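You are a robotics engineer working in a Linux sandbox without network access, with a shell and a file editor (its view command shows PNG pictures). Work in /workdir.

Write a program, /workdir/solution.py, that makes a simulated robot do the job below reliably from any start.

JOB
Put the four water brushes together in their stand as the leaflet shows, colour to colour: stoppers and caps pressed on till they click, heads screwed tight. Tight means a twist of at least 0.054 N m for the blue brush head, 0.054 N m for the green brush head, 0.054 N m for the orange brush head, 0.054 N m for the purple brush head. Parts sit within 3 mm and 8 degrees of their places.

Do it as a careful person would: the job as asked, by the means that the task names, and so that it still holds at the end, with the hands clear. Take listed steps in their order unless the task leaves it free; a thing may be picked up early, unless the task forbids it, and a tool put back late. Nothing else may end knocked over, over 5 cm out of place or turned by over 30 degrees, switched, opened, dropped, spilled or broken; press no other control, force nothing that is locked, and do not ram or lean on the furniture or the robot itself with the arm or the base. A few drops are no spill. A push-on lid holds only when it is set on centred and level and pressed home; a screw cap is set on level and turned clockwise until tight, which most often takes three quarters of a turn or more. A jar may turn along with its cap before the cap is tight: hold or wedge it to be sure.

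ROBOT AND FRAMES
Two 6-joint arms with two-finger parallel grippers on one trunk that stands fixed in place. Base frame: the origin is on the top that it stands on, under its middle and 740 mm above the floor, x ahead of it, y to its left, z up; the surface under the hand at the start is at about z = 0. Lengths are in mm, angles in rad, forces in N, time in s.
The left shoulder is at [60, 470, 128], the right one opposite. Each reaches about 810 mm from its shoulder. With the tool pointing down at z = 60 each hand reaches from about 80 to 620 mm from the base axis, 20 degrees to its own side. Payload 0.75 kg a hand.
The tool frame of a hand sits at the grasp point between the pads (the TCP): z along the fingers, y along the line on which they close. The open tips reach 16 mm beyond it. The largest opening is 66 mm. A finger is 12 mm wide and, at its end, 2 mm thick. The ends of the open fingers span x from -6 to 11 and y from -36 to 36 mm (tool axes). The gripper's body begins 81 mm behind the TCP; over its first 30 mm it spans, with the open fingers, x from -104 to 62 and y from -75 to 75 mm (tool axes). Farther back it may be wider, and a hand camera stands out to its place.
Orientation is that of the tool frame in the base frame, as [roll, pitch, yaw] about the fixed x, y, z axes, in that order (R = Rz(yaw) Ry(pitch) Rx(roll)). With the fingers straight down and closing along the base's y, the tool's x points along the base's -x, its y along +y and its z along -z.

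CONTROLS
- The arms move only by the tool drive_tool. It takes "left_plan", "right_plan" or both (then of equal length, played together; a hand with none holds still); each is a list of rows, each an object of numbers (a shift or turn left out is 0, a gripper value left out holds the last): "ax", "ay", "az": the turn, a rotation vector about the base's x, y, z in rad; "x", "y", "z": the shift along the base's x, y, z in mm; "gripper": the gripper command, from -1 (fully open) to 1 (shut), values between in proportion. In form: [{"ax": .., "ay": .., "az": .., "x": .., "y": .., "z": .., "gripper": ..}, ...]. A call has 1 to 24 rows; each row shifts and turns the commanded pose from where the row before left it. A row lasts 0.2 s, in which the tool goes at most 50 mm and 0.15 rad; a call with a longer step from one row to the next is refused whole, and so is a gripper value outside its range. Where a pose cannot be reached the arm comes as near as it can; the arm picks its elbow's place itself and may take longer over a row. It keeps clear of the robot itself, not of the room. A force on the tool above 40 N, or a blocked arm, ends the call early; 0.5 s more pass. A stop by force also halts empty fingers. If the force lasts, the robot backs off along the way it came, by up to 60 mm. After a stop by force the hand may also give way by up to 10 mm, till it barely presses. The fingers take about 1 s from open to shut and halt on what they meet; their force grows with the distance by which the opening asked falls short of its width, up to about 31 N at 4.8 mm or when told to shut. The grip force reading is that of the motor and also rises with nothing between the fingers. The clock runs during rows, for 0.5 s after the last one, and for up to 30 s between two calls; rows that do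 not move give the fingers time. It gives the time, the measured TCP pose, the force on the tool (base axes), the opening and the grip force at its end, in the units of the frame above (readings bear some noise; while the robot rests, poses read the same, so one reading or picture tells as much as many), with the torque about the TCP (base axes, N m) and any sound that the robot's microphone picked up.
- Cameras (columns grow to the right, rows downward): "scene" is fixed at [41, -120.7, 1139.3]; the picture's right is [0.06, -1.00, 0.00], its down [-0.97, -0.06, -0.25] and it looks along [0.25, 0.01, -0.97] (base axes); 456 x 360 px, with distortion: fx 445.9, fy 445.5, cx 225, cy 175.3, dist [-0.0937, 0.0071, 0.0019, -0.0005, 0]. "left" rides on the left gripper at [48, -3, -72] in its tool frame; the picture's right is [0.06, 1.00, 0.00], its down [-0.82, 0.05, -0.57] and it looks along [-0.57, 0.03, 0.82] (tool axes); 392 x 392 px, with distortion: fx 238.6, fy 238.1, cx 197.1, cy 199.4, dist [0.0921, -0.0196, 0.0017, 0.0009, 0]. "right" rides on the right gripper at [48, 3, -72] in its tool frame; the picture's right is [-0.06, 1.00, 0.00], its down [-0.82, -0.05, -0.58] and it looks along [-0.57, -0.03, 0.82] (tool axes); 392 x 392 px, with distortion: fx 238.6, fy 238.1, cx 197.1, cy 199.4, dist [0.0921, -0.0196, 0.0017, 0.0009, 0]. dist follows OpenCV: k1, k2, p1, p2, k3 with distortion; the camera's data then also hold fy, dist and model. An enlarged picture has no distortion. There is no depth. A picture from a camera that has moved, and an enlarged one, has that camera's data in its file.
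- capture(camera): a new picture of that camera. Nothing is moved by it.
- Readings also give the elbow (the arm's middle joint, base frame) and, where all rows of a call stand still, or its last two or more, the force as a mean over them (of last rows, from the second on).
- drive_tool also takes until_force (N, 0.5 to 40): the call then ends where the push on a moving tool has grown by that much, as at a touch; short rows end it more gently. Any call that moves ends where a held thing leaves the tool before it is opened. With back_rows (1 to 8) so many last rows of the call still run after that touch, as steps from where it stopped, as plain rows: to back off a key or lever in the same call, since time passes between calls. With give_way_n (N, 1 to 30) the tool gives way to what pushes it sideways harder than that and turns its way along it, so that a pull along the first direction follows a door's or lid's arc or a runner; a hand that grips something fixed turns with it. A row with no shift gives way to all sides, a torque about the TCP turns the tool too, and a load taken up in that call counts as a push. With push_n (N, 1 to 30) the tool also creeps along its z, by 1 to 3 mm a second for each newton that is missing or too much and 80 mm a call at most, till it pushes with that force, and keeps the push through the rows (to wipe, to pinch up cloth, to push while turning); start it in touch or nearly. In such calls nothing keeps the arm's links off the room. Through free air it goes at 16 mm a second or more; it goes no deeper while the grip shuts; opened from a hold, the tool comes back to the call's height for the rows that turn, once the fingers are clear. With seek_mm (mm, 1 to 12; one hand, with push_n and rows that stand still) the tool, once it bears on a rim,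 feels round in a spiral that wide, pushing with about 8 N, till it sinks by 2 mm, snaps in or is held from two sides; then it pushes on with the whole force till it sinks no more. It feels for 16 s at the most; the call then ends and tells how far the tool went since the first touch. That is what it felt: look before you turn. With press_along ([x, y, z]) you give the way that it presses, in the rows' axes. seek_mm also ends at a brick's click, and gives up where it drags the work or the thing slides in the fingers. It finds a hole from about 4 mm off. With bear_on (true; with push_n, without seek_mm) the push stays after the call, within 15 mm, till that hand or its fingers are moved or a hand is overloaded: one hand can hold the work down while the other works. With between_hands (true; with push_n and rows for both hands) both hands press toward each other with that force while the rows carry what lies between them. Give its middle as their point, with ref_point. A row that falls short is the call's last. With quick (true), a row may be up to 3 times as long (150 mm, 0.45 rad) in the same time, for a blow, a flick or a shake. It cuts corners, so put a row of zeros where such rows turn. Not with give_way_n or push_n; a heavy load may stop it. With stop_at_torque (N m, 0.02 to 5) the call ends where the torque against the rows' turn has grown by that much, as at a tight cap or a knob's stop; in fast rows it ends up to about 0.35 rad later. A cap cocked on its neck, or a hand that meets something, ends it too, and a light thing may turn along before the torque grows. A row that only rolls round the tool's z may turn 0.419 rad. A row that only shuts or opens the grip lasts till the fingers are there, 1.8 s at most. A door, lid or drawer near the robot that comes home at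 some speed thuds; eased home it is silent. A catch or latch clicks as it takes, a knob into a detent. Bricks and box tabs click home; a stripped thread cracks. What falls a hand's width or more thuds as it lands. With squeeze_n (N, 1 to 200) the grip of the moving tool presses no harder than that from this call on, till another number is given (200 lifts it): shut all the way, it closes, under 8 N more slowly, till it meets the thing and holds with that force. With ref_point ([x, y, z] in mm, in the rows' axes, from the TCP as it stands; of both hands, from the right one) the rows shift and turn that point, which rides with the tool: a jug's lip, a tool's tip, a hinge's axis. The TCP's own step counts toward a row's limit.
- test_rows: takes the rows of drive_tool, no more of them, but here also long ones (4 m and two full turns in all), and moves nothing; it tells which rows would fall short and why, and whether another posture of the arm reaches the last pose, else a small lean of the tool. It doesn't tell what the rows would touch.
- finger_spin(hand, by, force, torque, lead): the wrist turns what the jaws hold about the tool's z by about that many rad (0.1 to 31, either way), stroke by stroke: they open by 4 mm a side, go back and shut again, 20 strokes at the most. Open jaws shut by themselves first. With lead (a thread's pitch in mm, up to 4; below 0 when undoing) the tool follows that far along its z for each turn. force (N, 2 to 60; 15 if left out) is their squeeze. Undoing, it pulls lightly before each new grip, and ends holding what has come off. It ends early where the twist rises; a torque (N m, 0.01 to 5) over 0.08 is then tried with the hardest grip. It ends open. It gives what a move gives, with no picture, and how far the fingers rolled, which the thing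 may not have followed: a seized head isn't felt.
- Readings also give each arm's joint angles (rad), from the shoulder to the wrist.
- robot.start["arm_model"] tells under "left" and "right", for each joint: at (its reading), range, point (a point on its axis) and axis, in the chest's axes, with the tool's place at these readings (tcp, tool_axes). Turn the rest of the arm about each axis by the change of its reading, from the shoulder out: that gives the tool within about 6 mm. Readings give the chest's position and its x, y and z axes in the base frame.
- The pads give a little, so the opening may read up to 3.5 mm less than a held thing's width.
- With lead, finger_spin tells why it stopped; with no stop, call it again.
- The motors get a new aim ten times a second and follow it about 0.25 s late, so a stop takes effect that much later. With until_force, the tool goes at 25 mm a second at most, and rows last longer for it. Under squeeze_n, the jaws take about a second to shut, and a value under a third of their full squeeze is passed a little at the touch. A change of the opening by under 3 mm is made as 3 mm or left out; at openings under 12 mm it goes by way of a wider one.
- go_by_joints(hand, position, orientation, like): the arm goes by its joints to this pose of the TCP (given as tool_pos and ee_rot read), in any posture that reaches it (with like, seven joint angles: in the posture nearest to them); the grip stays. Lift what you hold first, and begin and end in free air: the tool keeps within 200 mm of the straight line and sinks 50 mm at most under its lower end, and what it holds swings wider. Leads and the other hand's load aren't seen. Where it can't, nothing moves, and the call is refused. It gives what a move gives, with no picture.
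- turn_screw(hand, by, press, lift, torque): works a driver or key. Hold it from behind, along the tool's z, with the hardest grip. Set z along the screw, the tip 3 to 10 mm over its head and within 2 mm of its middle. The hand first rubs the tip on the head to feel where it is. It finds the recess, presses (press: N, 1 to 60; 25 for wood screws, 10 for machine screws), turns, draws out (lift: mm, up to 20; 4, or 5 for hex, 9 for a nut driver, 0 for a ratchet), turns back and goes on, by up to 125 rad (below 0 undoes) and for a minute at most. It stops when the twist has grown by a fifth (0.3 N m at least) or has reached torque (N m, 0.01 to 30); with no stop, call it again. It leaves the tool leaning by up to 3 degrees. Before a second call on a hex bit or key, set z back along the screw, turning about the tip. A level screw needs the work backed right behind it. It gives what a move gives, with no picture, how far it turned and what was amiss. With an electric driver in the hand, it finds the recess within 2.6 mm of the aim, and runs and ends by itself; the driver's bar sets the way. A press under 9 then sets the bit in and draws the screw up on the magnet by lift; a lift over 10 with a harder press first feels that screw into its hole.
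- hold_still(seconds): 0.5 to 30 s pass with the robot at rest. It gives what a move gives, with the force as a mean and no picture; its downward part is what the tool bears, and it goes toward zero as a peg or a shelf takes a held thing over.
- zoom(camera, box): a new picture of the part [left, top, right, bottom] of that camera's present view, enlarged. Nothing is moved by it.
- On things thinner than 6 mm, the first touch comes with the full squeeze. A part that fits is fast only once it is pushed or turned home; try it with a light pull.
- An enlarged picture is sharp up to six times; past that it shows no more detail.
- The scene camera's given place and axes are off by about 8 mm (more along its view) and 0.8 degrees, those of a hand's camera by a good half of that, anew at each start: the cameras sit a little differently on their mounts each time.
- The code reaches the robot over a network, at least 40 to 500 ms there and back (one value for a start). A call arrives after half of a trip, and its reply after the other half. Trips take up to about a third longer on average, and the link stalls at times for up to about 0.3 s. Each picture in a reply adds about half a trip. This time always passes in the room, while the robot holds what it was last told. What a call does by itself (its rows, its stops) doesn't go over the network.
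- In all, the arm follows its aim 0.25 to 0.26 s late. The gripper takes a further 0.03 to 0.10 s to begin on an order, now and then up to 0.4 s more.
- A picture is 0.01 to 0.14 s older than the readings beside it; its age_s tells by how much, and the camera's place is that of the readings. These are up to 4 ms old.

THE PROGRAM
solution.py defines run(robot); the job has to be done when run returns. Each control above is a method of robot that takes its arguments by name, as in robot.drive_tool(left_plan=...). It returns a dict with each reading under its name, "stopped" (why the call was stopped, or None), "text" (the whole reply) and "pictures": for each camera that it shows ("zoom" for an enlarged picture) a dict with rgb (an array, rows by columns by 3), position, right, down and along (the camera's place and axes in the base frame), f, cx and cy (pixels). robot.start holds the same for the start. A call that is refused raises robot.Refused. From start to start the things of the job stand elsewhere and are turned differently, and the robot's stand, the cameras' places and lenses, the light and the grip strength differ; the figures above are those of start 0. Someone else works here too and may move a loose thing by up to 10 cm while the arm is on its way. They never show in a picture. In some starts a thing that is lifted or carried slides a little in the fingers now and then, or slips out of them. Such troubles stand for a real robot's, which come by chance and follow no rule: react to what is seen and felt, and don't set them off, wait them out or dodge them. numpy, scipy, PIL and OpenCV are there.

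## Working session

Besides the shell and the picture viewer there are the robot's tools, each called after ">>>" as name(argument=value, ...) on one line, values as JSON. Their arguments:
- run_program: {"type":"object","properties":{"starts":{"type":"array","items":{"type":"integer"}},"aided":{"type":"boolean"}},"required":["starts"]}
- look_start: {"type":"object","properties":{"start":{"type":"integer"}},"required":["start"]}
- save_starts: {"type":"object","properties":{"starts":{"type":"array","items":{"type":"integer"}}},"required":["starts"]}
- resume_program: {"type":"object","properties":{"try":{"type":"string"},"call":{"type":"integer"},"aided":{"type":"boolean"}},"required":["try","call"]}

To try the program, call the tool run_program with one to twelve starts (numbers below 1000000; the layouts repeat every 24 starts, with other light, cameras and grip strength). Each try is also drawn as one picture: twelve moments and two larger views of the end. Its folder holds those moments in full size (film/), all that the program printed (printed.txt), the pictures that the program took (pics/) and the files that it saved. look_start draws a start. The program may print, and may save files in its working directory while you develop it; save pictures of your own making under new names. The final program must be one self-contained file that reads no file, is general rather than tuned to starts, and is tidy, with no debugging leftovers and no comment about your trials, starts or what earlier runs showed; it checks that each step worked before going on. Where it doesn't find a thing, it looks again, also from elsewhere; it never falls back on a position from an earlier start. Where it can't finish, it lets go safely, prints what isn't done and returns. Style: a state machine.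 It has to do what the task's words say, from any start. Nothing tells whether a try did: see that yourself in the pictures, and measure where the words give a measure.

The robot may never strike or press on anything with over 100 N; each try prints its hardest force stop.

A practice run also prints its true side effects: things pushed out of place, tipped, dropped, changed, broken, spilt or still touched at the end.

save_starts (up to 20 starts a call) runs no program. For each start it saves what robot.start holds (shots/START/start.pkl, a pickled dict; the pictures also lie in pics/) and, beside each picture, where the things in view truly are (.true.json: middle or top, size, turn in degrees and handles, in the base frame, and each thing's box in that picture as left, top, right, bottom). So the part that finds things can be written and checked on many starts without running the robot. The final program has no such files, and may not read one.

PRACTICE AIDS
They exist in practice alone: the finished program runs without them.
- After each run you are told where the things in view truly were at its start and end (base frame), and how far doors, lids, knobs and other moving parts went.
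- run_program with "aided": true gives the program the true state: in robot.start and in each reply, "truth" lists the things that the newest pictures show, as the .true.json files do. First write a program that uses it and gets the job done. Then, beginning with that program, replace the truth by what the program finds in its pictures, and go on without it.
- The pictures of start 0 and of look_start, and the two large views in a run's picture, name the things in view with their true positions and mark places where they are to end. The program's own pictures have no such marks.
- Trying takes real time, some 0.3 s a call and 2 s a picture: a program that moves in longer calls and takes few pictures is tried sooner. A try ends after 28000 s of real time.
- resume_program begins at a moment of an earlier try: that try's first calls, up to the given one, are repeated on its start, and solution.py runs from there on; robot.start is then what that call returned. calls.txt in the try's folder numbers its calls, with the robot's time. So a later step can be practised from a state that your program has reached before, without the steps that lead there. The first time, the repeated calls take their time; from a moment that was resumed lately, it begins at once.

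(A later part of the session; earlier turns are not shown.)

```bash
cd /workdir; cat dev/src/c_stand.py dev/src/d2_furniture.py dev/src/d_parts.py
```

```text
# ---------------------------------------------------------------- the stand

def box_corners(low, high):
    return np.array(list(itertools.product(*zip(low, high))), float)


class StandShape:
    """The stand. Its x runs along the row of holes from blue to purple; the colour marks are at -y."""
    TOP, FLOOR = 46.0, 16.0
    HOLE_X = dict(zip(COLOURS, (-90.0, -30.0, 30.0, 90.0)))
    BLOCK = ((-120, -33.9, 0), (120, 26.1, TOP))
    PLATE = ((-125, -48.1, 0), (125, 40.1, 8.15))
    MARK_Y = -23.0

    def __init__(self):
        self.filled = set()
        self.mark_corners = {}
        lines = []

        def rectangle(centre, u, v, colour, facing):
            for a, b, n in ((u, v, 5), (v, u, 4)):
                lines.extend((Edges.line(centre + s * b - a, centre + s * b + a, -s * unit(b), colour, n), facing) for s in (1, -1))
            return np.array([centre + s * u + t * v for s in (1, -1) for t in (1, -1)])

        for colour, x in self.HOLE_X.items():
            rectangle(np.array([x, 0, self.TOP]), 11 * X, 8.5 * Y, DARK, Z)
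            count = len(lines)
            self.mark_corners[colour] = [rectangle(np.array([x, self.MARK_Y, self.TOP]), 14 * X, 8 * Y, colour, Z),
                                         rectangle(np.array([x, self.BLOCK[0][1], 27.8]), 14 * X, 7.9 * Z, colour, -Y)]
            if colour == "orange":  # too like the wood to be measured
                del lines[count:]
        for s, block, plate in zip((-1, 1), self.BLOCK, self.PLATE):
            for y, z, inward in ((block[1], self.PLATE[1][2], s * Y), (plate[1], 0, Z)):
                lines.append((Edges.line((-120, y, z), (120, y, z), inward, DARK, 14), s * Y))
        self.all = Edges.joined([edges for edges, _ in lines])
        self.facing = np.array([facing for edges, facing in lines for _ in edges.points])

    def marks(self, colour, eye):
        """Corners of the marks of a colour that can be seen from a point."""
        return self.mark_corners[colour][:2 if eye[1] < self.BLOCK[0][1] else 1]

    def edges(self, view, pose):
        """The edges that face a camera and that no barrel hides."""
        points = self.all.points
        to_eye = unit(pose.local(view.camera.p) - points)
        keep = ((to_eye * self.facing).sum(1) > 0.15) & (view.camera.local(pose(points))[:, 2] > 25)
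        for colour in self.filled:
            offset, flat = self.HOLE_X[colour] * X[:2] - points[:, :2], to_eye[:, :2]
            along = np.maximum((offset * flat).sum(1) / ((flat ** 2).sum(1) + 1e-9), 0)
            keep &= (norm(offset - along[:, None] * flat, axis=1) > 14.5) | (points[:, 2] + along * to_eye[:, 2] > 150)
        return self.all.only(keep)


def contrast_score(view, shape, pose):
    """A rough measure of how well a shape's edges lie on those of the picture."""
    edges = shape.edges(view, pose)
    if len(edges.points) == 0:
        return 0.0
    inner, outer = (view.project(pose(edges.points + s * edges.inward)) for s in (2.5, -2.5))
    seen = view.sample(view.open, inner[None], 0)[0] > 0.99
    score = 0.0
    for colour in set(edges.colours[seen]):
        take = seen & (edges.colours == colour)
        step = view.sample(view.map(colour), inner[take][None]) - view.sample(view.map(colour), outer[take][None])
        score += np.clip(step, -0.4, 0.4).sum()
    return score


def stand_guesses(view, expected):
    """Poses near the expected one, and those that would put two of the stand's marks on patches in the picture."""
    if expected is not None:
        for x, y, yaw in itertools.product(range(-24, 25, 6), range(-24, 25, 6), (-0.08, 0, 0.08)):
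            yield expected * flat_pose(x, y, yaw)
    marks = {}
    for colour in ("blue", "green", "purple"):
        marks[colour] = []
        for pixels in blobs((view.map(colour) > 0.5) & (view.open > 0.5), 12):
            if view.rays(pixels.mean(0))[2] < -0.3:
                points = view.on_level(pixels, StandShape.TOP)
                if 6 < np.sqrt(points.var(0).sum()) < 15:
                    marks[colour].append(points.mean(0))
    for one, two in itertools.combinations(marks, 2):
        gap = StandShape.HOLE_X[two] - StandShape.HOLE_X[one]
        for a, b in itertools.product(marks[one], marks[two]):
            stretch = norm(b - a) / gap
            if 0.8 < stretch < 1.25:
                middle = view.camera.p + ((a + b) / 2 - view.camera.p) / stretch
                R = rot_z(np.arctan2(*(b - a)[1::-1]))
                yield Pose(R, middle - R @ [StandShape.HOLE_X[one] + gap / 2, StandShape.MARK_Y, StandShape.TOP])


def fit_stand(view, shape, expected):
    """The stand as it appears in a view, sought at the expected pose first and then anywhere."""
    spread, best = (30, 30, 30, 0.1, 0.1, 0.1), Fit(None)
    if expected is not None:
        best = fit_pose(shape, [view], expected, spread, (4, 3, 2, 1.5, 1))
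    if best.share < 0.75:
        guesses = sorted(stand_guesses(view, expected), key=lambda pose: -contrast_score(view, shape, pose))
        for guess in guesses[:4]:
            fit = fit_pose(shape, [view], guess, spread, (7, 5, 4, 3, 2, 1.5, 1))
            if fit.count * fit.share > best.count * best.share:
                best = fit
    return best if best.share > 0.6 and best.count > 70 - 7 * len(shape.filled) else None


# ---------------------------------------------------------------- the peg board and the leaflet

class BoardShape:
    """The peg board. Its x runs along the row of holes, which is at -y."""
    TOP = 14.0

    def __init__(self):
        self.holes = np.array([(x, -55, self.TOP) for x in (-72, -24, 24, 72)])
        corners = np.array([(x, y, self.TOP) for x, y in ((-95, -80), (95, -80), (95, 80), (-95, 80))])
        sides = [Edges.line(a, b, np.cross(Z, unit(b - a)), LIGHT, 16) for a, b in zip(corners, np.roll(corners, -1, 0))]
        self.all = Edges.joined(sides + [Edges.circle(hole, 4.6, DARK, 8) for hole in self.holes])
        self.pegs = np.array([(x, y, 0) for x in self.holes[:, 0] for y in (0, 55)])

    def edges(self, view, pose):
        return self.all

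    def distance(self, points):
        """How far points, in its own frame, are from it."""
        pegs = prism_distance(norm(points[:, None, :2] - self.pegs[:, :2], axis=2).min(1) - 6, points[:, 2] - 21.5)
        return np.minimum(pegs, box_distance(points, (-95, -80, -20), (95, 80, self.TOP)))

    def guesses(self, view):
        """Poses that would put two of its holes on dark spots in a picture."""
        dark = view.map(DARK)
        spots = []
        for pixels in blobs((dark - cv2.blur(dark, (25, 25)) > 0.3) & (view.open > 0.5), 20):
            points = view.on_level(pixels, self.TOP)
            spread = np.sqrt(np.linalg.eigvalsh(np.cov(points[:, :2].T)))
            if 1.3 < spread[0] and spread[1] < 3.2:
                spots.append(points.mean(0))
        for a, b in itertools.permutations(spots, 2):
            R = rot_z(np.arctan2(*(b - a)[1::-1]))
            for one, two in itertools.combinations(self.holes, 2):
                if abs(norm(b - a) / norm(two - one) - 1) < 0.06:
                    yield Pose(R, (a + b) / 2 - R @ (one + two) / 2)

    def find(self, views):
        guesses = [pose for view in views for pose in self.guesses(view)]
        if not guesses:
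            return None
        pose = max(guesses, key=lambda pose: sum(contrast_score(view, self, pose) for view in views))
        fit = fit_pose(self, views, pose, (10, 10, 1.5, 0.004, 0.004, 0.1), (5, 4, 3, 2, 2))
        return fit if fit.share > 0.3 else None


class LeafletShape:
    """The leaflet's front. Its frame is at the middle of its foot, with x towards its back."""
    HALF, HEIGHT, LEAN = 210.0, 266.0, rad(20)

    def __init__(self):
        up = rot_y(self.LEAN) @ Z
        self.all = Edges.joined([Edges.line(-self.HALF * Y + up, self.HALF * Y + up, up, PAPER, 30)] +
                                [Edges.line(s * self.HALF * Y, s * self.HALF * Y + 50 * up, -s * Y, PAPER, 9) for s in (1, -1)])
        depth = self.HEIGHT * np.tan(self.LEAN)
        self.corners = np.array([(x, y, z) for x, z in ((0, 0), (2 * depth, 0), (depth, self.HEIGHT)) for y in (-self.HALF, self.HALF)])

    def edges(self, view, pose):
        return self.all

    def find(self, views):
        shifts = np.array(list(itertools.product(np.arange(400, 620, 4.0), np.arange(-120, 121, 6.0), [0])))
        best = (0, None)
        views = [view for view in views if (view.map(PAPER) * view.open > 0.6).mean() > 0.01]
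        for yaw in rad(np.arange(-10, 10.1, 1.25)):
            score = np.zeros(len(shifts))
            sides = [shifts[:, None] + (self.all.points + gap * self.all.inward) @ rot_z(yaw).T for gap in (5, -6)]
            for view in views:
                inner, outer = (view.project(points) for points in sides)
                seen = view.sample(view.open, inner, 0) * view.sample(view.open, outer, 0)
                score += (seen * (view.sample(view.map(PAPER), inner) - view.sample(view.map(PAPER), outer))).sum(1)
            best = max(best, (score.max(), Pose(rot_z(yaw), shifts[score.argmax()])), key=lambda item: item[0])
        if best[1] is None:
            return None
        fit = fit_pose(self, views, best[1], (10, 10, 0.1, 0.001, 0.001, 0.05), (7, 5, 3, 3))
        return fit if fit.count > 15 else None


# ---------------------------------------------------------------- the parts

KINDS = ("barrel", "stopper", "head", "cap")
SEAT = {"barrel": 0.0, "stopper": 88.0, "head": 85.0, "cap": 111.0}  # above the barrel's bottom
ENTRY = {"barrel": 30.0, "stopper": 9.0, "head": 21.0, "cap": 37.0}  # how far a part goes in from first overlap


def ring(height, half_x, half_y=None, power=2.0):
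    """Points round a circle, or round a superellipse."""
    angles = np.arange(40) * np.pi / 20
    round_ = np.column_stack([np.cos(angles), np.sin(angles)])
    flat = round_ / norm(round_, power, axis=1, keepdims=True) * [half_x, half_y or half_x]
    return np.column_stack([flat, np.full(40, float(height))])


def depth_in(polygon, pixels):
    """How far pixels lie inside a convex polygon."""
    side = np.roll(polygon, -1, 0) - polygon
    normals = unit(np.column_stack([-side[:, 1], side[:, 0]]))
    normals *= np.sign(((polygon.mean(0) - polygon) * normals).sum())
    return ((pixels[:, None] - polygon) * normals).sum(2).min(1)


class Shape:
    """Convex pieces of one colour, and the seams at which the colour ends on a surface."""

    def __init__(self, colour, pieces, seams=(), lowest=-np.inf):
        self.colour, self.pieces, self.seams, self.lowest = colour, pieces, seams, lowest

    def edges(self, view, pose):
        """The outline as a camera sees it, above the lowest height."""
        scale = view.scale(pose(self.pieces[-1].mean(0)))
        pixels = [view.project(pose(piece)) for piece in self.pieces]
        orders = [cv2.convexHull(p.astype(np.float32), returnPoints=False)[:, 0] for p in pixels]
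        hulls = [p[order] for p, order in zip(pixels, orders)]
        found = []
        for piece, order, hull in zip(self.pieces, orders, hulls):
            a, b = piece[order], piece[np.roll(order, -1)]
            lengths = norm(np.roll(hull, -1, 0) - hull, axis=1)
            total = np.cumsum(lengths)
            at = np.linspace(0, total[-1], int(np.clip(total[-1] / 3, 14, 40 + total[-1] / scale / 2.5)), endpoint=False)
            k = np.searchsorted(total, at, "right")
            points = b[k] + (a[k] - b[k]) * ((total[k] - at) / lengths[k])[:, None]
            keep = np.ones(len(k), bool)
            for other in hulls:
                if other is not hull:
                    keep &= depth_in(other, view.project(pose(points))) < -0.5 * scale
            for seam in self.seams:
                keep &= np.abs(points[:, 2] - seam.points[0, 2]) > 0.5
            found.append(Edges(points, unit(b - a)[k], piece.mean(0) - points, [self.colour] * len(k)).only(keep))
        eye = pose.local(view.camera.p)
        found += [seam.only((unit(eye - seam.points) * unit(seam.points * [1, 1, 0])).sum(1) > 0.35) for seam in self.seams]
        edges = Edges.joined(found)
        return edges.only(pose(edges.points)[:, 2] > self.lowest)


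class Part(Shape):
    """A part of a brush. Its z runs from the bottom up, as it stands in the finished brush."""
    TIP = {"blue": (1.9, 56), "green": (2.7, 59), "orange": (3.0, 62), "purple": (3.6, 63)}

    def __init__(self, kind, colour):
        self.kind, self.name = kind, f"{colour} {kind}"
        self.pose = self.last_seen = None
        self.holder = self.hold = self.grip = None
        self.placed = self.fastened = self.done = self.in_the_way = False
        self.failures = self.moves = self.pushes = self.doubts = 0
        self.tried, self.watched = [], []
        tip, tuft = self.TIP[colour]
        # Convex coloured pieces, as rings.
        pieces = {
            "barrel": [[(0, 8.3, 6.3, 5), (4, 10.5, 8, 5), (82.6, 10.5, 8, 5), (85.1, 9.65, 7.35, 5)],
                       [(85.1, 6.55), (94, 6.55), (97, 5.9)]],
            "stopper": [[(0, 2.9), (2, 4), (9, 4)], [(9, 6), (17, 6), (18, 5)]],
            "head": [[(0, 9.4), (2, 9.75), (24, 9.75), (26, 9.2)], [(26, 6.7), (34, 6.7), (44, tip)]],
            "cap": [[(0, 8.95), (10.1, 8.95)], [(31.9, 8.95), (42.9, 8.95), (45, 7.55)]]}[kind]
        seams = [Edges.circle(z * Z, 8.95, colour, 28, inward) for z, inward in ((10.1, -Z), (31.9, Z)) if kind == "cap"]
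        super().__init__(colour, [np.vstack([ring(*r) for r in piece]) for piece in pieces], seams)
        # Solid drums: x of the axis, bottom, top, radius.
        self.drums = np.array({"barrel": [(2.6, 0, 85, 8.6), (-2.6, 0, 85, 8.6), (0, 85, 97, 6.6)],
                               "stopper": [(0, 0, 9, 4), (0, 9, 18, 6)],
                               "head": [(0, 0, 26, 9.75), (0, 26, 39, 6.7), (0, 39, tuft, tip + 0.5)],
                               "cap": [(0, 0, 45, 9)]}[kind], float)
        self.length = self.drums[:, 2].max()
        self.radius = {"barrel": 10.5, "stopper": 6.0, "head": 9.75, "cap": 9.0}[kind]
        self.middle = {"barrel": 44.0, "stopper": 12.0, "head": 15.0, "cap": 23.0}[kind]

    def where(self):
        """Its pose, whether it is held or not; None where that is not known."""
        return self.holder.tool() * self.grip if self.holder else self.pose

    def width_at(self, heights):
        """Half the width of the coloured pieces; 0 where there are none."""
        found = np.zeros_like(heights)
        for piece in self.pieces:
            rings = piece.reshape(-1, 40, 3)
            found = np.maximum(found, np.interp(heights, rings[:, 0, 2], rings[:, 0, 0], 0, 0))
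        return found

    def corners(self, pose=None):
        """Its convex pieces, in place."""
        return [(pose or self.pose)(piece[::2]) for piece in self.pieces]

    def ends(self, pose=None):
        return (pose or self.pose)([0 * Z, self.length * Z])

    def centre(self, pose=None):
        return (pose or self.pose)(self.middle * Z)

    def distance(self, points):
        """How far points are from it."""
        x, y, z = (column[:, None] for column in self.pose.local(points).T)
        middle, low, high, radius = self.drums.T
        return prism_distance(np.hypot(x - middle, y) - radius, np.maximum(low - z, z - high)).min(1)

    def balls(self, pose):
        """Balls (x, y, z, radius) that fill it."""
        rows = []
        for x, low, high, r in self.drums:
            end = min(r, (high - low) / 2)
            rows += [(*pose([x, 0, z]), r) for z in np.linspace(low + end, high - end, 1 + int((high - low) / r / 1.5))]
        return np.array(rows)

    def lying(self, centre, yaw):
        """Its pose when it lies with its middle at a point, its y upward."""
        R = rot_z(yaw) @ np.column_stack([Y, Z, X])
        return Pose(R, centre - R @ Z * self.middle)

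    def flipped(self, pose):
        """The pose with top and bottom of the coloured pieces exchanged."""
        return pose * Pose(rot_y(np.pi), self.pieces[1][:, 2].max() * Z)

    def match(self, view, image, centres, yaws):
        """For lying poses (centres by yaws), the area in mm2 by which the part's colour outweighs its lack."""
        step = {"barrel": 4.0, "stopper": 1.8}.get(self.kind, 2.8)
        s, w = (a.ravel() for a in np.meshgrid(np.arange(step / 2, self.length, step), step * np.arange(-3, 4)))
        cover = np.clip((self.width_at(s) - np.abs(w)) / step + 0.5, 0, 1) * (self.width_at(s) > 0)
        if self.kind == "cap":
            cover -= 0.3 * (np.abs(s - 21.3) < 5) * (np.abs(w) < 7)
        s, w, cover = s[cover != 0] - self.middle, w[cover != 0], cover[cover != 0]
        axes = np.column_stack([np.cos(yaws), np.sin(yaws), 0 * yaws])
        sides = unit(np.cross(axes, centres.mean(0) - view.camera.p))
        offsets = s[:, None] * axes[:, None] + w[:, None] * sides[:, None]
        return view.sample(image, view.project(centres[:, None, None] + offsets), 0) @ cover * step ** 2


LYING_SPREAD = (10, 3, 10, 0.2, 0.4, 0.02)


def fit_either_way(part, views, pose, spread, reaches):
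    """Fits a part as it is expected to lie and the other way round; returns the better fit."""
    best = fit_pose(part, views, pose, spread, reaches)
    for _ in range(0 if part.kind == "head" else 2):
        other = fit_pose(part, views, part.flipped(best.pose), spread, reaches)
        if other.share <= best.share:
            break
        best = other
    return best


def measure_part(part, views):
    """Fits a loose part in several views, trying each way in which it may rest."""
    pose, centre = part.pose, part.centre()
    fits = [fit_either_way(part, views, pose, (5, 5, 5, 0.3, 0.3, 0.03), (5, 4, 3, 2, 1.5, 1))]
    if fits[0].share < 0.8:
        starts = [part.lying(centre, yaw) for yaw in rad(np.arange(0, 180, 30)) if part.kind == "stopper"]
        if part.kind == "barrel":
            starts.append(Pose(pose.R @ rot_z(np.pi / 2), pose.p))
        fits += [fit_either_way(part, views, start, (5, 5, 5, 0.3, 0.3, 0.03), (4, 3, 2, 1.5, 1)) for start in starts]
    return max(fits, key=lambda fit: fit.share)


def colour_image(view, colour):
    """How much a colour stands out in a view, with enclosed gleams filled in."""
    value = view.map(colour)
    if colour == "orange":
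        side = int(np.clip(34 * view.scale(view.on_level(view.size / 2, 9)), 15, 200))
        value = value - np.maximum(cv2.morphologyEx(value, cv2.MORPH_OPEN, np.ones((side, side))), 0) + 0.1
    mask = ((value > 0.5) * view.open).astype(np.uint8)
    outlines = cv2.findContours(mask, cv2.RETR_EXTERNAL, cv2.CHAIN_APPROX_SIMPLE)[0]
    filled = cv2.drawContours(mask.copy(), outlines, -1, 1, -1)
    return np.where(filled > mask, 0.9, value).astype(np.float32)


def spot_parts(view, parts, level_at):
    """Explains the patches of one colour in a view by the given parts.

    Returns (part, fit, share in sight) for each patch; level_at tells what a point lies on.
    """
    found, value = [], colour_image(view, parts[0].colour)
    for _ in range(10):
        mask = cv2.morphologyEx(((value > 0.5) * view.open).astype(np.uint8), cv2.MORPH_OPEN, np.ones((3, 3)))
        pixels = max(blobs(mask, 12), key=len, default=None)
        if pixels is None:
            break
        columns, rows = pixels.astype(int).T
        height = level_at(view.on_level(pixels.mean(0), 16)) + 8
        points = view.on_level(pixels, height)
        if view.rays(pixels.mean(0))[2] > -0.35 or len(pixels) < 20 * view.scale(points.mean(0)) ** 2:
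            value[rows, columns] = 0
            continue
        image = (np.clip(value / min(np.percentile(value[rows, columns], 60), 1.0), 0, 1) - 0.42) * view.open
        cells = np.unique(np.round(points / [2.5, 2.5, height]), axis=0) * [2.5, 2.5, height]
        cells = cells[::1 + len(cells) // 250]
        options = []
        for part in parts:
            yaws = rad(np.arange(0, 360, {"barrel": 7.5, "stopper": 20}.get(part.kind, 12)))
            shift = 16 * np.column_stack([np.cos(yaws), np.sin(yaws), 0 * yaws]) * (part.kind == "cap")
            scores = np.hstack([part.match(view, image, cells - s, yaws[k:k + 1]) for k, s in enumerate(shift)])
            i, k = np.unravel_index(np.argmax(scores), scores.shape)
            options.append((scores[i, k], part, part.lying(cells[i] - shift[k], yaws[k])))
        _, part, pose = max(options, key=lambda option: option[0])
        fit = fit_either_way(part, [view], pose, LYING_SPREAD, (4, 3, 2, 1.5, 1))
        if fit.share < 0.5:
            fit = Fit(pose)
        found.append((part, fit, float(view.sees(np.vstack(part.corners(fit.pose))[None]).mean())))
        rest = view.without(part.corners(fit.pose), 2.5).open > 0.5
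        if rest[rows, columns].mean() > 0.8 or fit.share == 0:
            rest[rows, columns] = False
        value = value * rest
    return found
```

```bash
cd /workdir; cat dev/src/h_eyes.py dev/src/y_debug.py
```

```text
# ---------------------------------------------------------------- finding and measuring things

class Eyes:
    """Takes pictures with the hand cameras and keeps the world up to date with them."""
    STAND_LOOKS = ((0, 75, 260, 0), (45, 50, 220, 0), (-45, 50, 220, 0), (0, 40, 190, 0), (0, 70, 220, 90),
                   (30, 80, 220, 180), (-30, 70, 220, -90), (-20, 55, 230, 150), (20, 35, 240, 30))
    SHIFTS = (0 * X, 4 * X, -4 * X, 4 * Y, -4 * Y)

    def __init__(self, world):
        self.world = world
        self.calibration = Calibration(world)
        self.leads = []

    def look_down(self, arm, target, distance, margin, directions=None):
        """A picture of a point's surroundings from above."""
        arm.visit(arm.look_postures(target, distance, directions or downward(0.6), 0.42))
        return arm.look(None if margin is None else target[None], margin)

    # -- the stand

    def spot_stand(self, arm):
        """A view that shows the stand, and its fit there."""
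        world = self.world
        spots = [world.stand([0, 0, 46])] if world.stand else []
        for spot in spots + [np.array([x, y, 46.0]) for y in (0, 150, -150, 300, -300) for x in (280, 400, 180)]:
            try:
                view = self.look_down(arm, spot, 340, None)
            except Trouble:
                continue
            fit = fit_stand(view, world.stand_shape, world.stand)
            if fit:
                return view, fit
        raise Trouble("the stand is not to be seen")

    def stand_postures(self, arm, azimuth, dip, distance, roll):
        """Clear postures in which the camera looks at the stand about as asked (in degrees), best first."""
        target, found = self.world.stand([0, -4, 40]), []
        radial = np.arctan2(*(target - arm.chain.shoulder)[1::-1])
        for a, d, r in itertools.product((0, -15, 15), (0, -8, 8), (0, -25, 25)):
            R = pointing(radial + rad(azimuth + a), rad(dip + d), rad(roll + r))
            tool = Pose(R @ rot_z(np.pi / 2) @ rot_x(-0.35), target - distance * R[:, 2]) * arm.camera_mount().inverse()
            found += [(abs(a) + abs(d) + abs(r) + 10 * arm.effort(q), q) for q in arm.chain.postures(tool, 0.15)]
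        for _, q in sorted(found, key=lambda item: item[0]):
            if self.world.clearance(arm, q) > 20:
                yield q

    def sight_stand(self, arm, looks):
        """Looks at the stand from several sides; returns how often it was seen."""
        world, count = self.world, 0
        for look in looks:
            try:
                arm.visit(self.stand_postures(arm, *look))
            except Trouble:
                continue
            view = arm.look()
            fit = fit_stand(view, world.stand_shape, world.stand)
            if fit:
                self.calibration.update(view, fit)
                count += 1
        return count

    def calibrate(self, arm):
        """Fits the arm's errors to how the stand looks from many sides."""
        if self.world.stand is None:
            self.locate_stand(arm)
        if self.sight_stand(arm, self.STAND_LOOKS) < 5:
            self.world.stand = None
            raise Trouble("too few sightings of the stand")
        DBG.say("calibrated", arm.side, self.calibration.solve(), arm.errors * 1000, self.world.stand.p, np.degrees(yaw_of(self.world.stand)))  #DBG

    def locate_stand(self, arm):
        """Finds the stand anew; the parts that stand in it go with it."""
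        self.calibration.add(*self.spot_stand(arm), moved=True)
        self.calibration.solve()
        DBG.say("stand at", self.world.stand.p, np.degrees(yaw_of(self.world.stand)))  #DBG

    # -- loose parts

    def survey(self, offset=(0, 0, 0)):
        """Pictures of all the table."""
        views = []
        for arm, rows in zip(self.world.arms, ((290, 110), (-80, -260, -440))):
            for k, y in enumerate(rows):
                for x in (170, 335, 490)[::1 if k % 2 else -1]:
                    try:
                        views.append(self.look_down(arm, np.array([x, y, 10.0]) + offset, 340, 135))
                    except Trouble:
                        continue
        return views

    def note(self, views):
        """Brings the loose parts up to date; patches of colour that are not understood become leads."""
        world, sightings, fresh = self.world, [], []
        views = [world.table_view(view) for view in views]
        for view, colour in itertools.product(views, COLOURS):
            parts = [part for part in world.parts.values() if part.colour == colour and not (part.placed or part.holder)]
            if parts:
                sightings += [(fit.share * in_sight, part, world.rested(part, fit.pose, view.camera.p))
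                              for part, fit, in_sight in spot_parts(view, parts, world.level_at)]

        def there(others, part, pose, within):
            middle = part.centre(pose)[None]
            return [other for other in others if other.colour == part.colour and other.distance(middle)[0] < within]

        for part in world.loose():
            if any(view.sees(np.vstack(part.corners())[None]).all() for view in views):
                if not any(there([part], seen, pose, 12) for _, seen, pose in sightings):
                    DBG.say("gone:", part.name)  #DBG
                    part.pose = None
        for score, part, pose in sorted(sightings, key=lambda sighting: -sighting[0]):
            if score > 0.5 and part not in fresh and not there(fresh, part, pose, 2):
                for other in there(world.loose(), part, pose, -1):
                    other.pose = None
                part.pose = pose
                fresh.append(part)
            elif not there(world.loose(), part, pose, 8):
                self.leads.append((part.colour, part.centre(pose)))
        DBG.say("noted", [p.name for p in fresh] if len(fresh) < 6 else len(fresh), "unknown", [p.name for p in world.parts.values() if p.where() is None], "leads", len(self.leads))  #DBG

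    def search(self, part, near):
        """Looks for a part near a point, then wherever its colour was seen, then all over the table."""
        world = self.world

        def follow_leads():
            for _ in range(8):
                points = [point for colour, point in self.leads if colour == part.colour]
                if part.pose is not None or not points:
                    break
                point = points[-1]
                self.glance(point, 220, 70)
                self.leads = [lead for lead in self.leads if lead[0] != part.colour or norm(lead[1] - point) > 30]

        if near is not None:
            self.glance(near * [1, 1, 0], 340, 150)
        follow_leads()
        if part.pose is None:
            self.note(self.survey(np.array([-35, 70, 0]) * (-1) ** part.failures))
            follow_leads()
        if part.pose is None:
            raise Trouble(f"the {part.name} is not to be seen")

    def glance(self, point, distance, margin):
        """Notes what lies round a point, if an arm can look there."""
        try:
            self.note([self.look_down(self.world.nearest_arm(point), point, distance, margin)])
        except Trouble:
            pass

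    def inspect(self, part):
        """Measures a loose part and its neighbours in two close views, which it returns."""
        world = self.world
        arm, margin, distance = world.nearest_arm(part.centre()), part.length / 2 + 28, 155 + 0.8 * part.length
        for _ in range(3):
            target = part.ends().mean(0)
            first = self.look_down(arm, target, distance, margin)
            self.note([first])
            if part.pose is None:
                raise Trouble(f"the {part.name} is not where it was")
            if norm(part.ends().mean(0) - target) < 22:
                break
        target = part.ends().mean(0)
        ways = [(way, cost + 0.5 * abs(way @ part.pose.axis)) for way, cost in downward(0.8, 0.5)
                if angle_between(way, target - first.camera.p) > 0.45]
        views = [first, self.look_down(arm, target, distance, margin, ways)]
        near = [other for other in world.loose() if other is part or other.distance(target[None])[0] < margin]
        for other in sorted(near, key=lambda other: other is part):
            fit = measure_part(other, [world.view_of(view, other.centre(), [other]) for view in views])
            DBG.say("measured", other.name, fit.share, fit.count, DBG.versus(other, fit.pose), fit.pose.axis)  #DBG
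            if fit.share > 0.55 and fit.count > 30:
                other.pose = fit.pose
            elif other is part:
                self.leads.append((part.colour, target))
                part.pose = None
                raise Trouble(f"the {part.name} does not look right")
        height = world.height_of(part, part.pose)
        DBG.say("height", height)  #DBG
        if abs(height) < 6:
            for other in near:
                other.pose = other.pose.shifted(-height * Z)
        return views

    def aim_at(self, arm, part, views):
        """A loose part's pose as the arm sees it from just above, with the help of earlier views."""
        view = arm.look(part.ends(), 14)
        views = [self.world.view_of(view, part.centre(), [part]) for view in views + [view]]
        start = fit_pose(part, views[:-1], part.pose, (4, 4, 4, 0.05, 0.05, 0.01), (3, 2, 1)).pose
        spread = np.diag([4.0, 4.0, 0.7]) ** 2
        spread = np.block([[start.R.T @ spread @ start.R, np.zeros((3, 3))], [np.zeros((3, 3)), 0.01 ** 2 * np.eye(3)]])
        fit = fit_pose(part, views[-1:], start, spread, (6, 4, 3, 2, 1, 1))
        DBG.say("aimed", part.name, fit.share, fit.count, fit.pose.p - start.p, start.p - part.pose.p)  #DBG
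        if fit.share < 0.5 or fit.count < 20:
            raise Trouble(f"the {part.name} has moved")
        return fit.pose

    # -- parts at the stand

    def watch(self, arm, part, earlier):
        """Brings an arm to where it sees a part's place from the side, across the line of sight of earlier views."""
        world, found = self.world, []
        target = world.seat(part)((ENTRY[part.kind] + 8) * Z)
        others = [other for other in world.known() if other.placed and other.colour != part.colour]
        hand = arm.other.hand_balls()
        hand = np.column_stack([arm.other.tool()(hand[:, :3]), hand[:, 3]])
        for azimuth, dip in itertools.product(rad(np.arange(0, 360, 15)), (12, 25, 40)):
            way = pointing(azimuth, rad(dip))[:, 2]
            across = min([abs(np.sin(azimuth - np.arctan2(*(target - view.camera.p)[1::-1]))) for view in earlier], default=1)
            line = target - np.outer(np.arange(24, 200, 8), way)
            hidden = (any(other.distance(line).min() < 10 for other in others)
                      or (norm(line[:, None] - hand[:, :3], axis=2) - hand[:, 3]).min() < 5)
            if across > 0.45:
                cost = 4 * hidden + 4 * (1 - across) + abs(dip - (35 if part.kind == "barrel" else 12)) / 20
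                found.append((way, cost + 0.4 * sum(way @ before > 0.97 for before in part.watched)))
        arm.set_opening(66)
        arm.travel(itertools.chain.from_iterable(
            itertools.islice(arm.look_postures(target, distance, found, 0.25, gap=22), 2) for distance in (190, 250, 320)))
        part.watched.append(unit(target - (arm.tool() * arm.camera_mount()).p))

    def side_view(self, arm, part):
        """A view of a part and its place."""
        seat = self.world.seat(part)
        points = np.vstack([part.ends(part.where() or seat), seat((15 if part.kind == "barrel" else -22) * Z)])
        return arm.look(points, 20 if part.kind == "barrel" else 12)

    def side_views(self, part, count, watcher, holder=None):
        """Views of a part and its place: the holder's, then the watcher's from other sides; two at the least."""
        views = [self.side_view(holder, part)] if holder else []
        while len(views) < count:
            try:
                self.watch(watcher, part, views[-1:])
            except Trouble:
                if len(views) < 2:
                    raise
                break
            views.append(self.side_view(watcher, part))
        return views

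    def place_body(self, part, views):
        """What a part goes into or onto: the stand, or the lower parts of its brush."""
        world, below = self.world, self.world.below(part)
        views = [world.view_of(view, world.seat(part)(ENTRY[part.kind] * Z), below) for view in views]
        if not below:
            brushes = [corners for other in world.parts.values() if other.holder or other.placed
                       for corners in other.corners(other.where())]
            views = [view.without(brushes, 1.5) for view in views]
            return Body(world.stand_shape, views, world.stand, (2, 2, 1, 0.002, 0.002, 0.01))
        barrel = below[0]
        upright = Pose(rot_z(yaw_of(barrel.pose)), barrel.ends()[1] - barrel.length * Z)
        return Body(world.stack(below), views, barrel.pose, (2, 2, 1, 0.012, 0.012, 0.04), upright)

    @staticmethod
    def fit_pair(options, slacks):
        """Fits a part and its place from several starts, until both agree well with the views."""
        best = None
        for bodies in options:
            fits = fit_together(bodies, (5, 3.5, 2, 1, 0.7), slacks)
            if best is None or sum(fit.share for fit in fits) > sum(fit.share for fit in best) + 0.04:
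                best = fits
            if min(fit.share for fit in best) > 0.75:
                break
        return best

    def take_place(self, part, fit):
        """Brings the stand, or a part's brush, up to date with a fit; returns the part's seat."""
        world = self.world
        if fit.share < 0.5:
            raise StandMoved(f"the place of the {part.name} is not where it was")
        if part.kind != "barrel":
            world.move_brush(part.colour, fit.pose)
            return world.seat(part)
        world.move_stand(flat_pose(*fit.pose.p[:2], yaw_of(fit.pose)))
        return world.seat(part).shifted(fit.pose.p[2] * Z)

    def measure_held(self, part, views):
        """Brings a held part's pose in the fingers up to date, and returns its seat; the first view is the holder's."""
        hand, slacks = part.holder.tool(), [0.0] + [1.5] * (len(views) - 1)
        pads = hand * Pose(p=[PAD_MIDDLE, 0, 10])
        centre = part.where().local(pads.p)[2] * Z
        expected = hand * part.grip.shifted(-part.grip(centre)[1] * Y)
        lever = np.eye(6)
        lever[:3, 3:] = np.cross(centre, np.eye(3)).T
        slack = [3, 1.2, 3, 0.05, 0.15, 0.02] if part.hold.way == "narrow" else [1.2, 3, 3, 0.15, 0.05, 0.02]
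        spread = lever @ np.diag(slack) ** 2 @ lever.T
        masked = [self.world.view_of(view, part.centre(expected), [part]) for view in views]
        starts = [pads * Pose(rot_y(pivot)) * pads.inverse() * expected * Pose(p=slide * Z)
                  for pivot in rad((0, 15, -15, 30, -30, 50, -50)) for slide in (0, 8, -8)]
        if part.kind == "cap":
            starts.insert(1, part.flipped(expected))
        best = Fit(expected)
        for start in starts:
            fit = fit_together([Body(part, masked, start, spread)], (5, 3, 2, 1), slacks)[0]
            best = fit if fit.share > best.share + 0.05 and fit.count > 0.7 * best.count else best
            if best.share > 0.78:
                break
        part.grip = hand.inverse() * (best.pose if best.share > 0.5 else expected)
        body, place = Body(part, masked, part.where(), spread), self.place_body(part, views)
        held, found = self.fit_pair(([body, place.shifted(shift)] for shift in self.SHIFTS), slacks)
        DBG.say("held", held.share, held.count, expected.step_to(held.pose) * [1, 1, 1, 57, 57, 57], "place", found.share, found.count, place.start.step_to(found.pose) * [1, 1, 1, 57, 57, 57], "slack", DBG.slack[1:].ravel())  #DBG
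        if held.share < 0.5:
            raise Trouble(f"the {part.name} is not seen in the fingers")
        part.grip = hand.inverse() * held.pose
        return self.take_place(part, found)

    def measure_set(self, part, views):
        """A set part's seat, and its pose or None if it is not near that."""
        world = self.world
        part.pose = seat = world.seat(part)
        masked = [world.view_of(view, part.centre(), [part]) for view in views]
        shape, place = Shape(part.colour, part.pieces, part.seams, StandShape.TOP + 2), self.place_body(part, views)
        body = Body(shape, masked, seat, (2, 2, 5, 0.04, 0.04, 0.04))
        own, found = self.fit_pair(([body.shifted(shift + rise * Z), place.shifted(shift)]
                                    for shift in self.SHIFTS for rise in (0, 5, 11)), [1.0] * len(views))
        DBG.say("seating", part.name, own.share, own.count, "place", found.share, found.count)  #DBG
        if own.share < 0.5 or found.share > 0.5:
            seat = self.take_place(part, found)
        DBG.say("sits", seat.step_to(own.pose) * [1, 1, 1, 57, 57, 57])  #DBG
        return seat, own.pose if own.share > 0.5 else None


class Debug:
    def __init__(self):
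        self.n = 0; self.truth = {}; self.time = 0; self.calls = 0; self.tag = ''; self.t0 = time.time(); self.moves = []; self.miss = []
    def say(self, *a):
        with np.printoptions(precision=2, suppress=True, linewidth=200):
            print(f"[{self.time:.0f}s c{self.calls} v{self.n}]", *[f'{x:.2f}' if isinstance(x, float) else x for x in a], flush=True, file=open('log.txt', 'a'))
    def take(self, reply):
        if getattr(self, 'pending', None):
            arm, *rest = self.pending; self.pending = None
            pickle.dump((arm.side, arm.command.copy(), *rest), open('trace.pkl', 'ab'))
        self.calls += 1
        for t in reply.get('truth') or []: self.truth[t['name']] = t
    def view(self, view, picture, reply):
        self.take(reply); self.n += 1; view.n = self.n
        os.makedirs('v', exist_ok=True)
        pickle.dump(dict(picture={k: picture[k] for k in picture.keys()}, side=view.arm.side, motor=view.motor, opening=view.arm.opening, camera=(view.camera.R, view.camera.p),
                         tool=(view.tool.R, view.tool.p), truth=reply.get('truth'), tag=self.tag, time=self.time, errors=view.arm.errors.copy()), open(f'v/{self.n:04d}.pkl', 'wb'))
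    def call(self, arm, name, arguments, reply):
        self.take(reply); self.time = reply['time']
        self.pending = (arm, name, arm.motor.copy(), arm.force.copy(), np.array(reply[arm.side + '_moment']), self.tag, self.calls)
        extra = [l for l in reply['text'].split('\n') if not l.startswith(('left_', 'right_', 'chest', 'time', 'truth', 'right joints', 'left joints', 'stops so far', 'hardest press'))]
        if extra: self.say('   reply', name, arm.side, [e.replace('; the commanded pose is now the measured one', '') for e in extra])
    def dump(self, name, obj):
        pickle.dump(obj, open(name + '.pkl', 'wb'))
    def versus(self, part, pose):
        t = self.truth.get(part.colour + (' ' if part.kind == 'stopper' else ' brush ') + part.kind)
        return part.ends(pose).mean(0) - t['centre'] if t else part.ends(pose).mean(0)
    def state(self, job, state):
        self.tag = f"{state.name} {job.part.name if job.part else ''}"
        self.say('==', self.tag, f'(real {time.time() - self.t0:.0f} cpu {time.process_time():.0f})')
        os.makedirs('ck', exist_ok=True)
        class P(pickle.Pickler):
            def persistent_id(_, o):
                if o is job.robot: return 'robot'
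                if isinstance(o, type) and globals().get(o.__name__) is o: return o.__name__
        for v in job.views: v.maps = {}
        P(open(f'ck/{self.calls:04d}_{state.name}.pkl', 'wb')).dump((job, state.name, self.calls, self.n, self.time, self.truth))
        if self.stop and self.stop(job, state): raise StopIteration
    @staticmethod
    def load(path, robot=None):
        class U(pickle.Unpickler):
            def persistent_load(_, name): return robot if name == 'robot' else globals()[name]
        job, state, DBG.calls, DBG.n, DBG.time, DBG.truth = U(open(path, 'rb')).load()
        w = job.world; filled = w.stand_shape.filled; w.stand_shape = StandShape(); w.stand_shape.filled = filled; w.board_shape = BoardShape()
        for p in w.parts.values():
            new = Part(p.kind, p.colour)
            for k, v in vars(new).items():
                if k not in vars(p) or k in ('pieces', 'seams', 'drums', 'length', 'radius', 'middle'): setattr(p, k, v)
        for a in w.arms: a.ball_cache = {}
        if job.plan:
            vars(job.plan).setdefault('direct', True); h = job.plan.hold; vars(h).setdefault('way', 'across'); vars(h).setdefault('width', 2 * h.part.radius); h.part.hold = h
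        return job, State[state]
    def launch(self, robot):
        self.stop = globals().get('STOP')
        if 'RESUME' in globals(): job, state = self.load(RESUME, robot)
        else: job, state = Job(robot), State.CALIBRATE
        try: globals().get('MAIN', Job.run)(job, state)
        except StopIteration: pass
        except Exception:
            import traceback; self.say('CRASH', traceback.format_exc()); raise
DBG = Debug()
```

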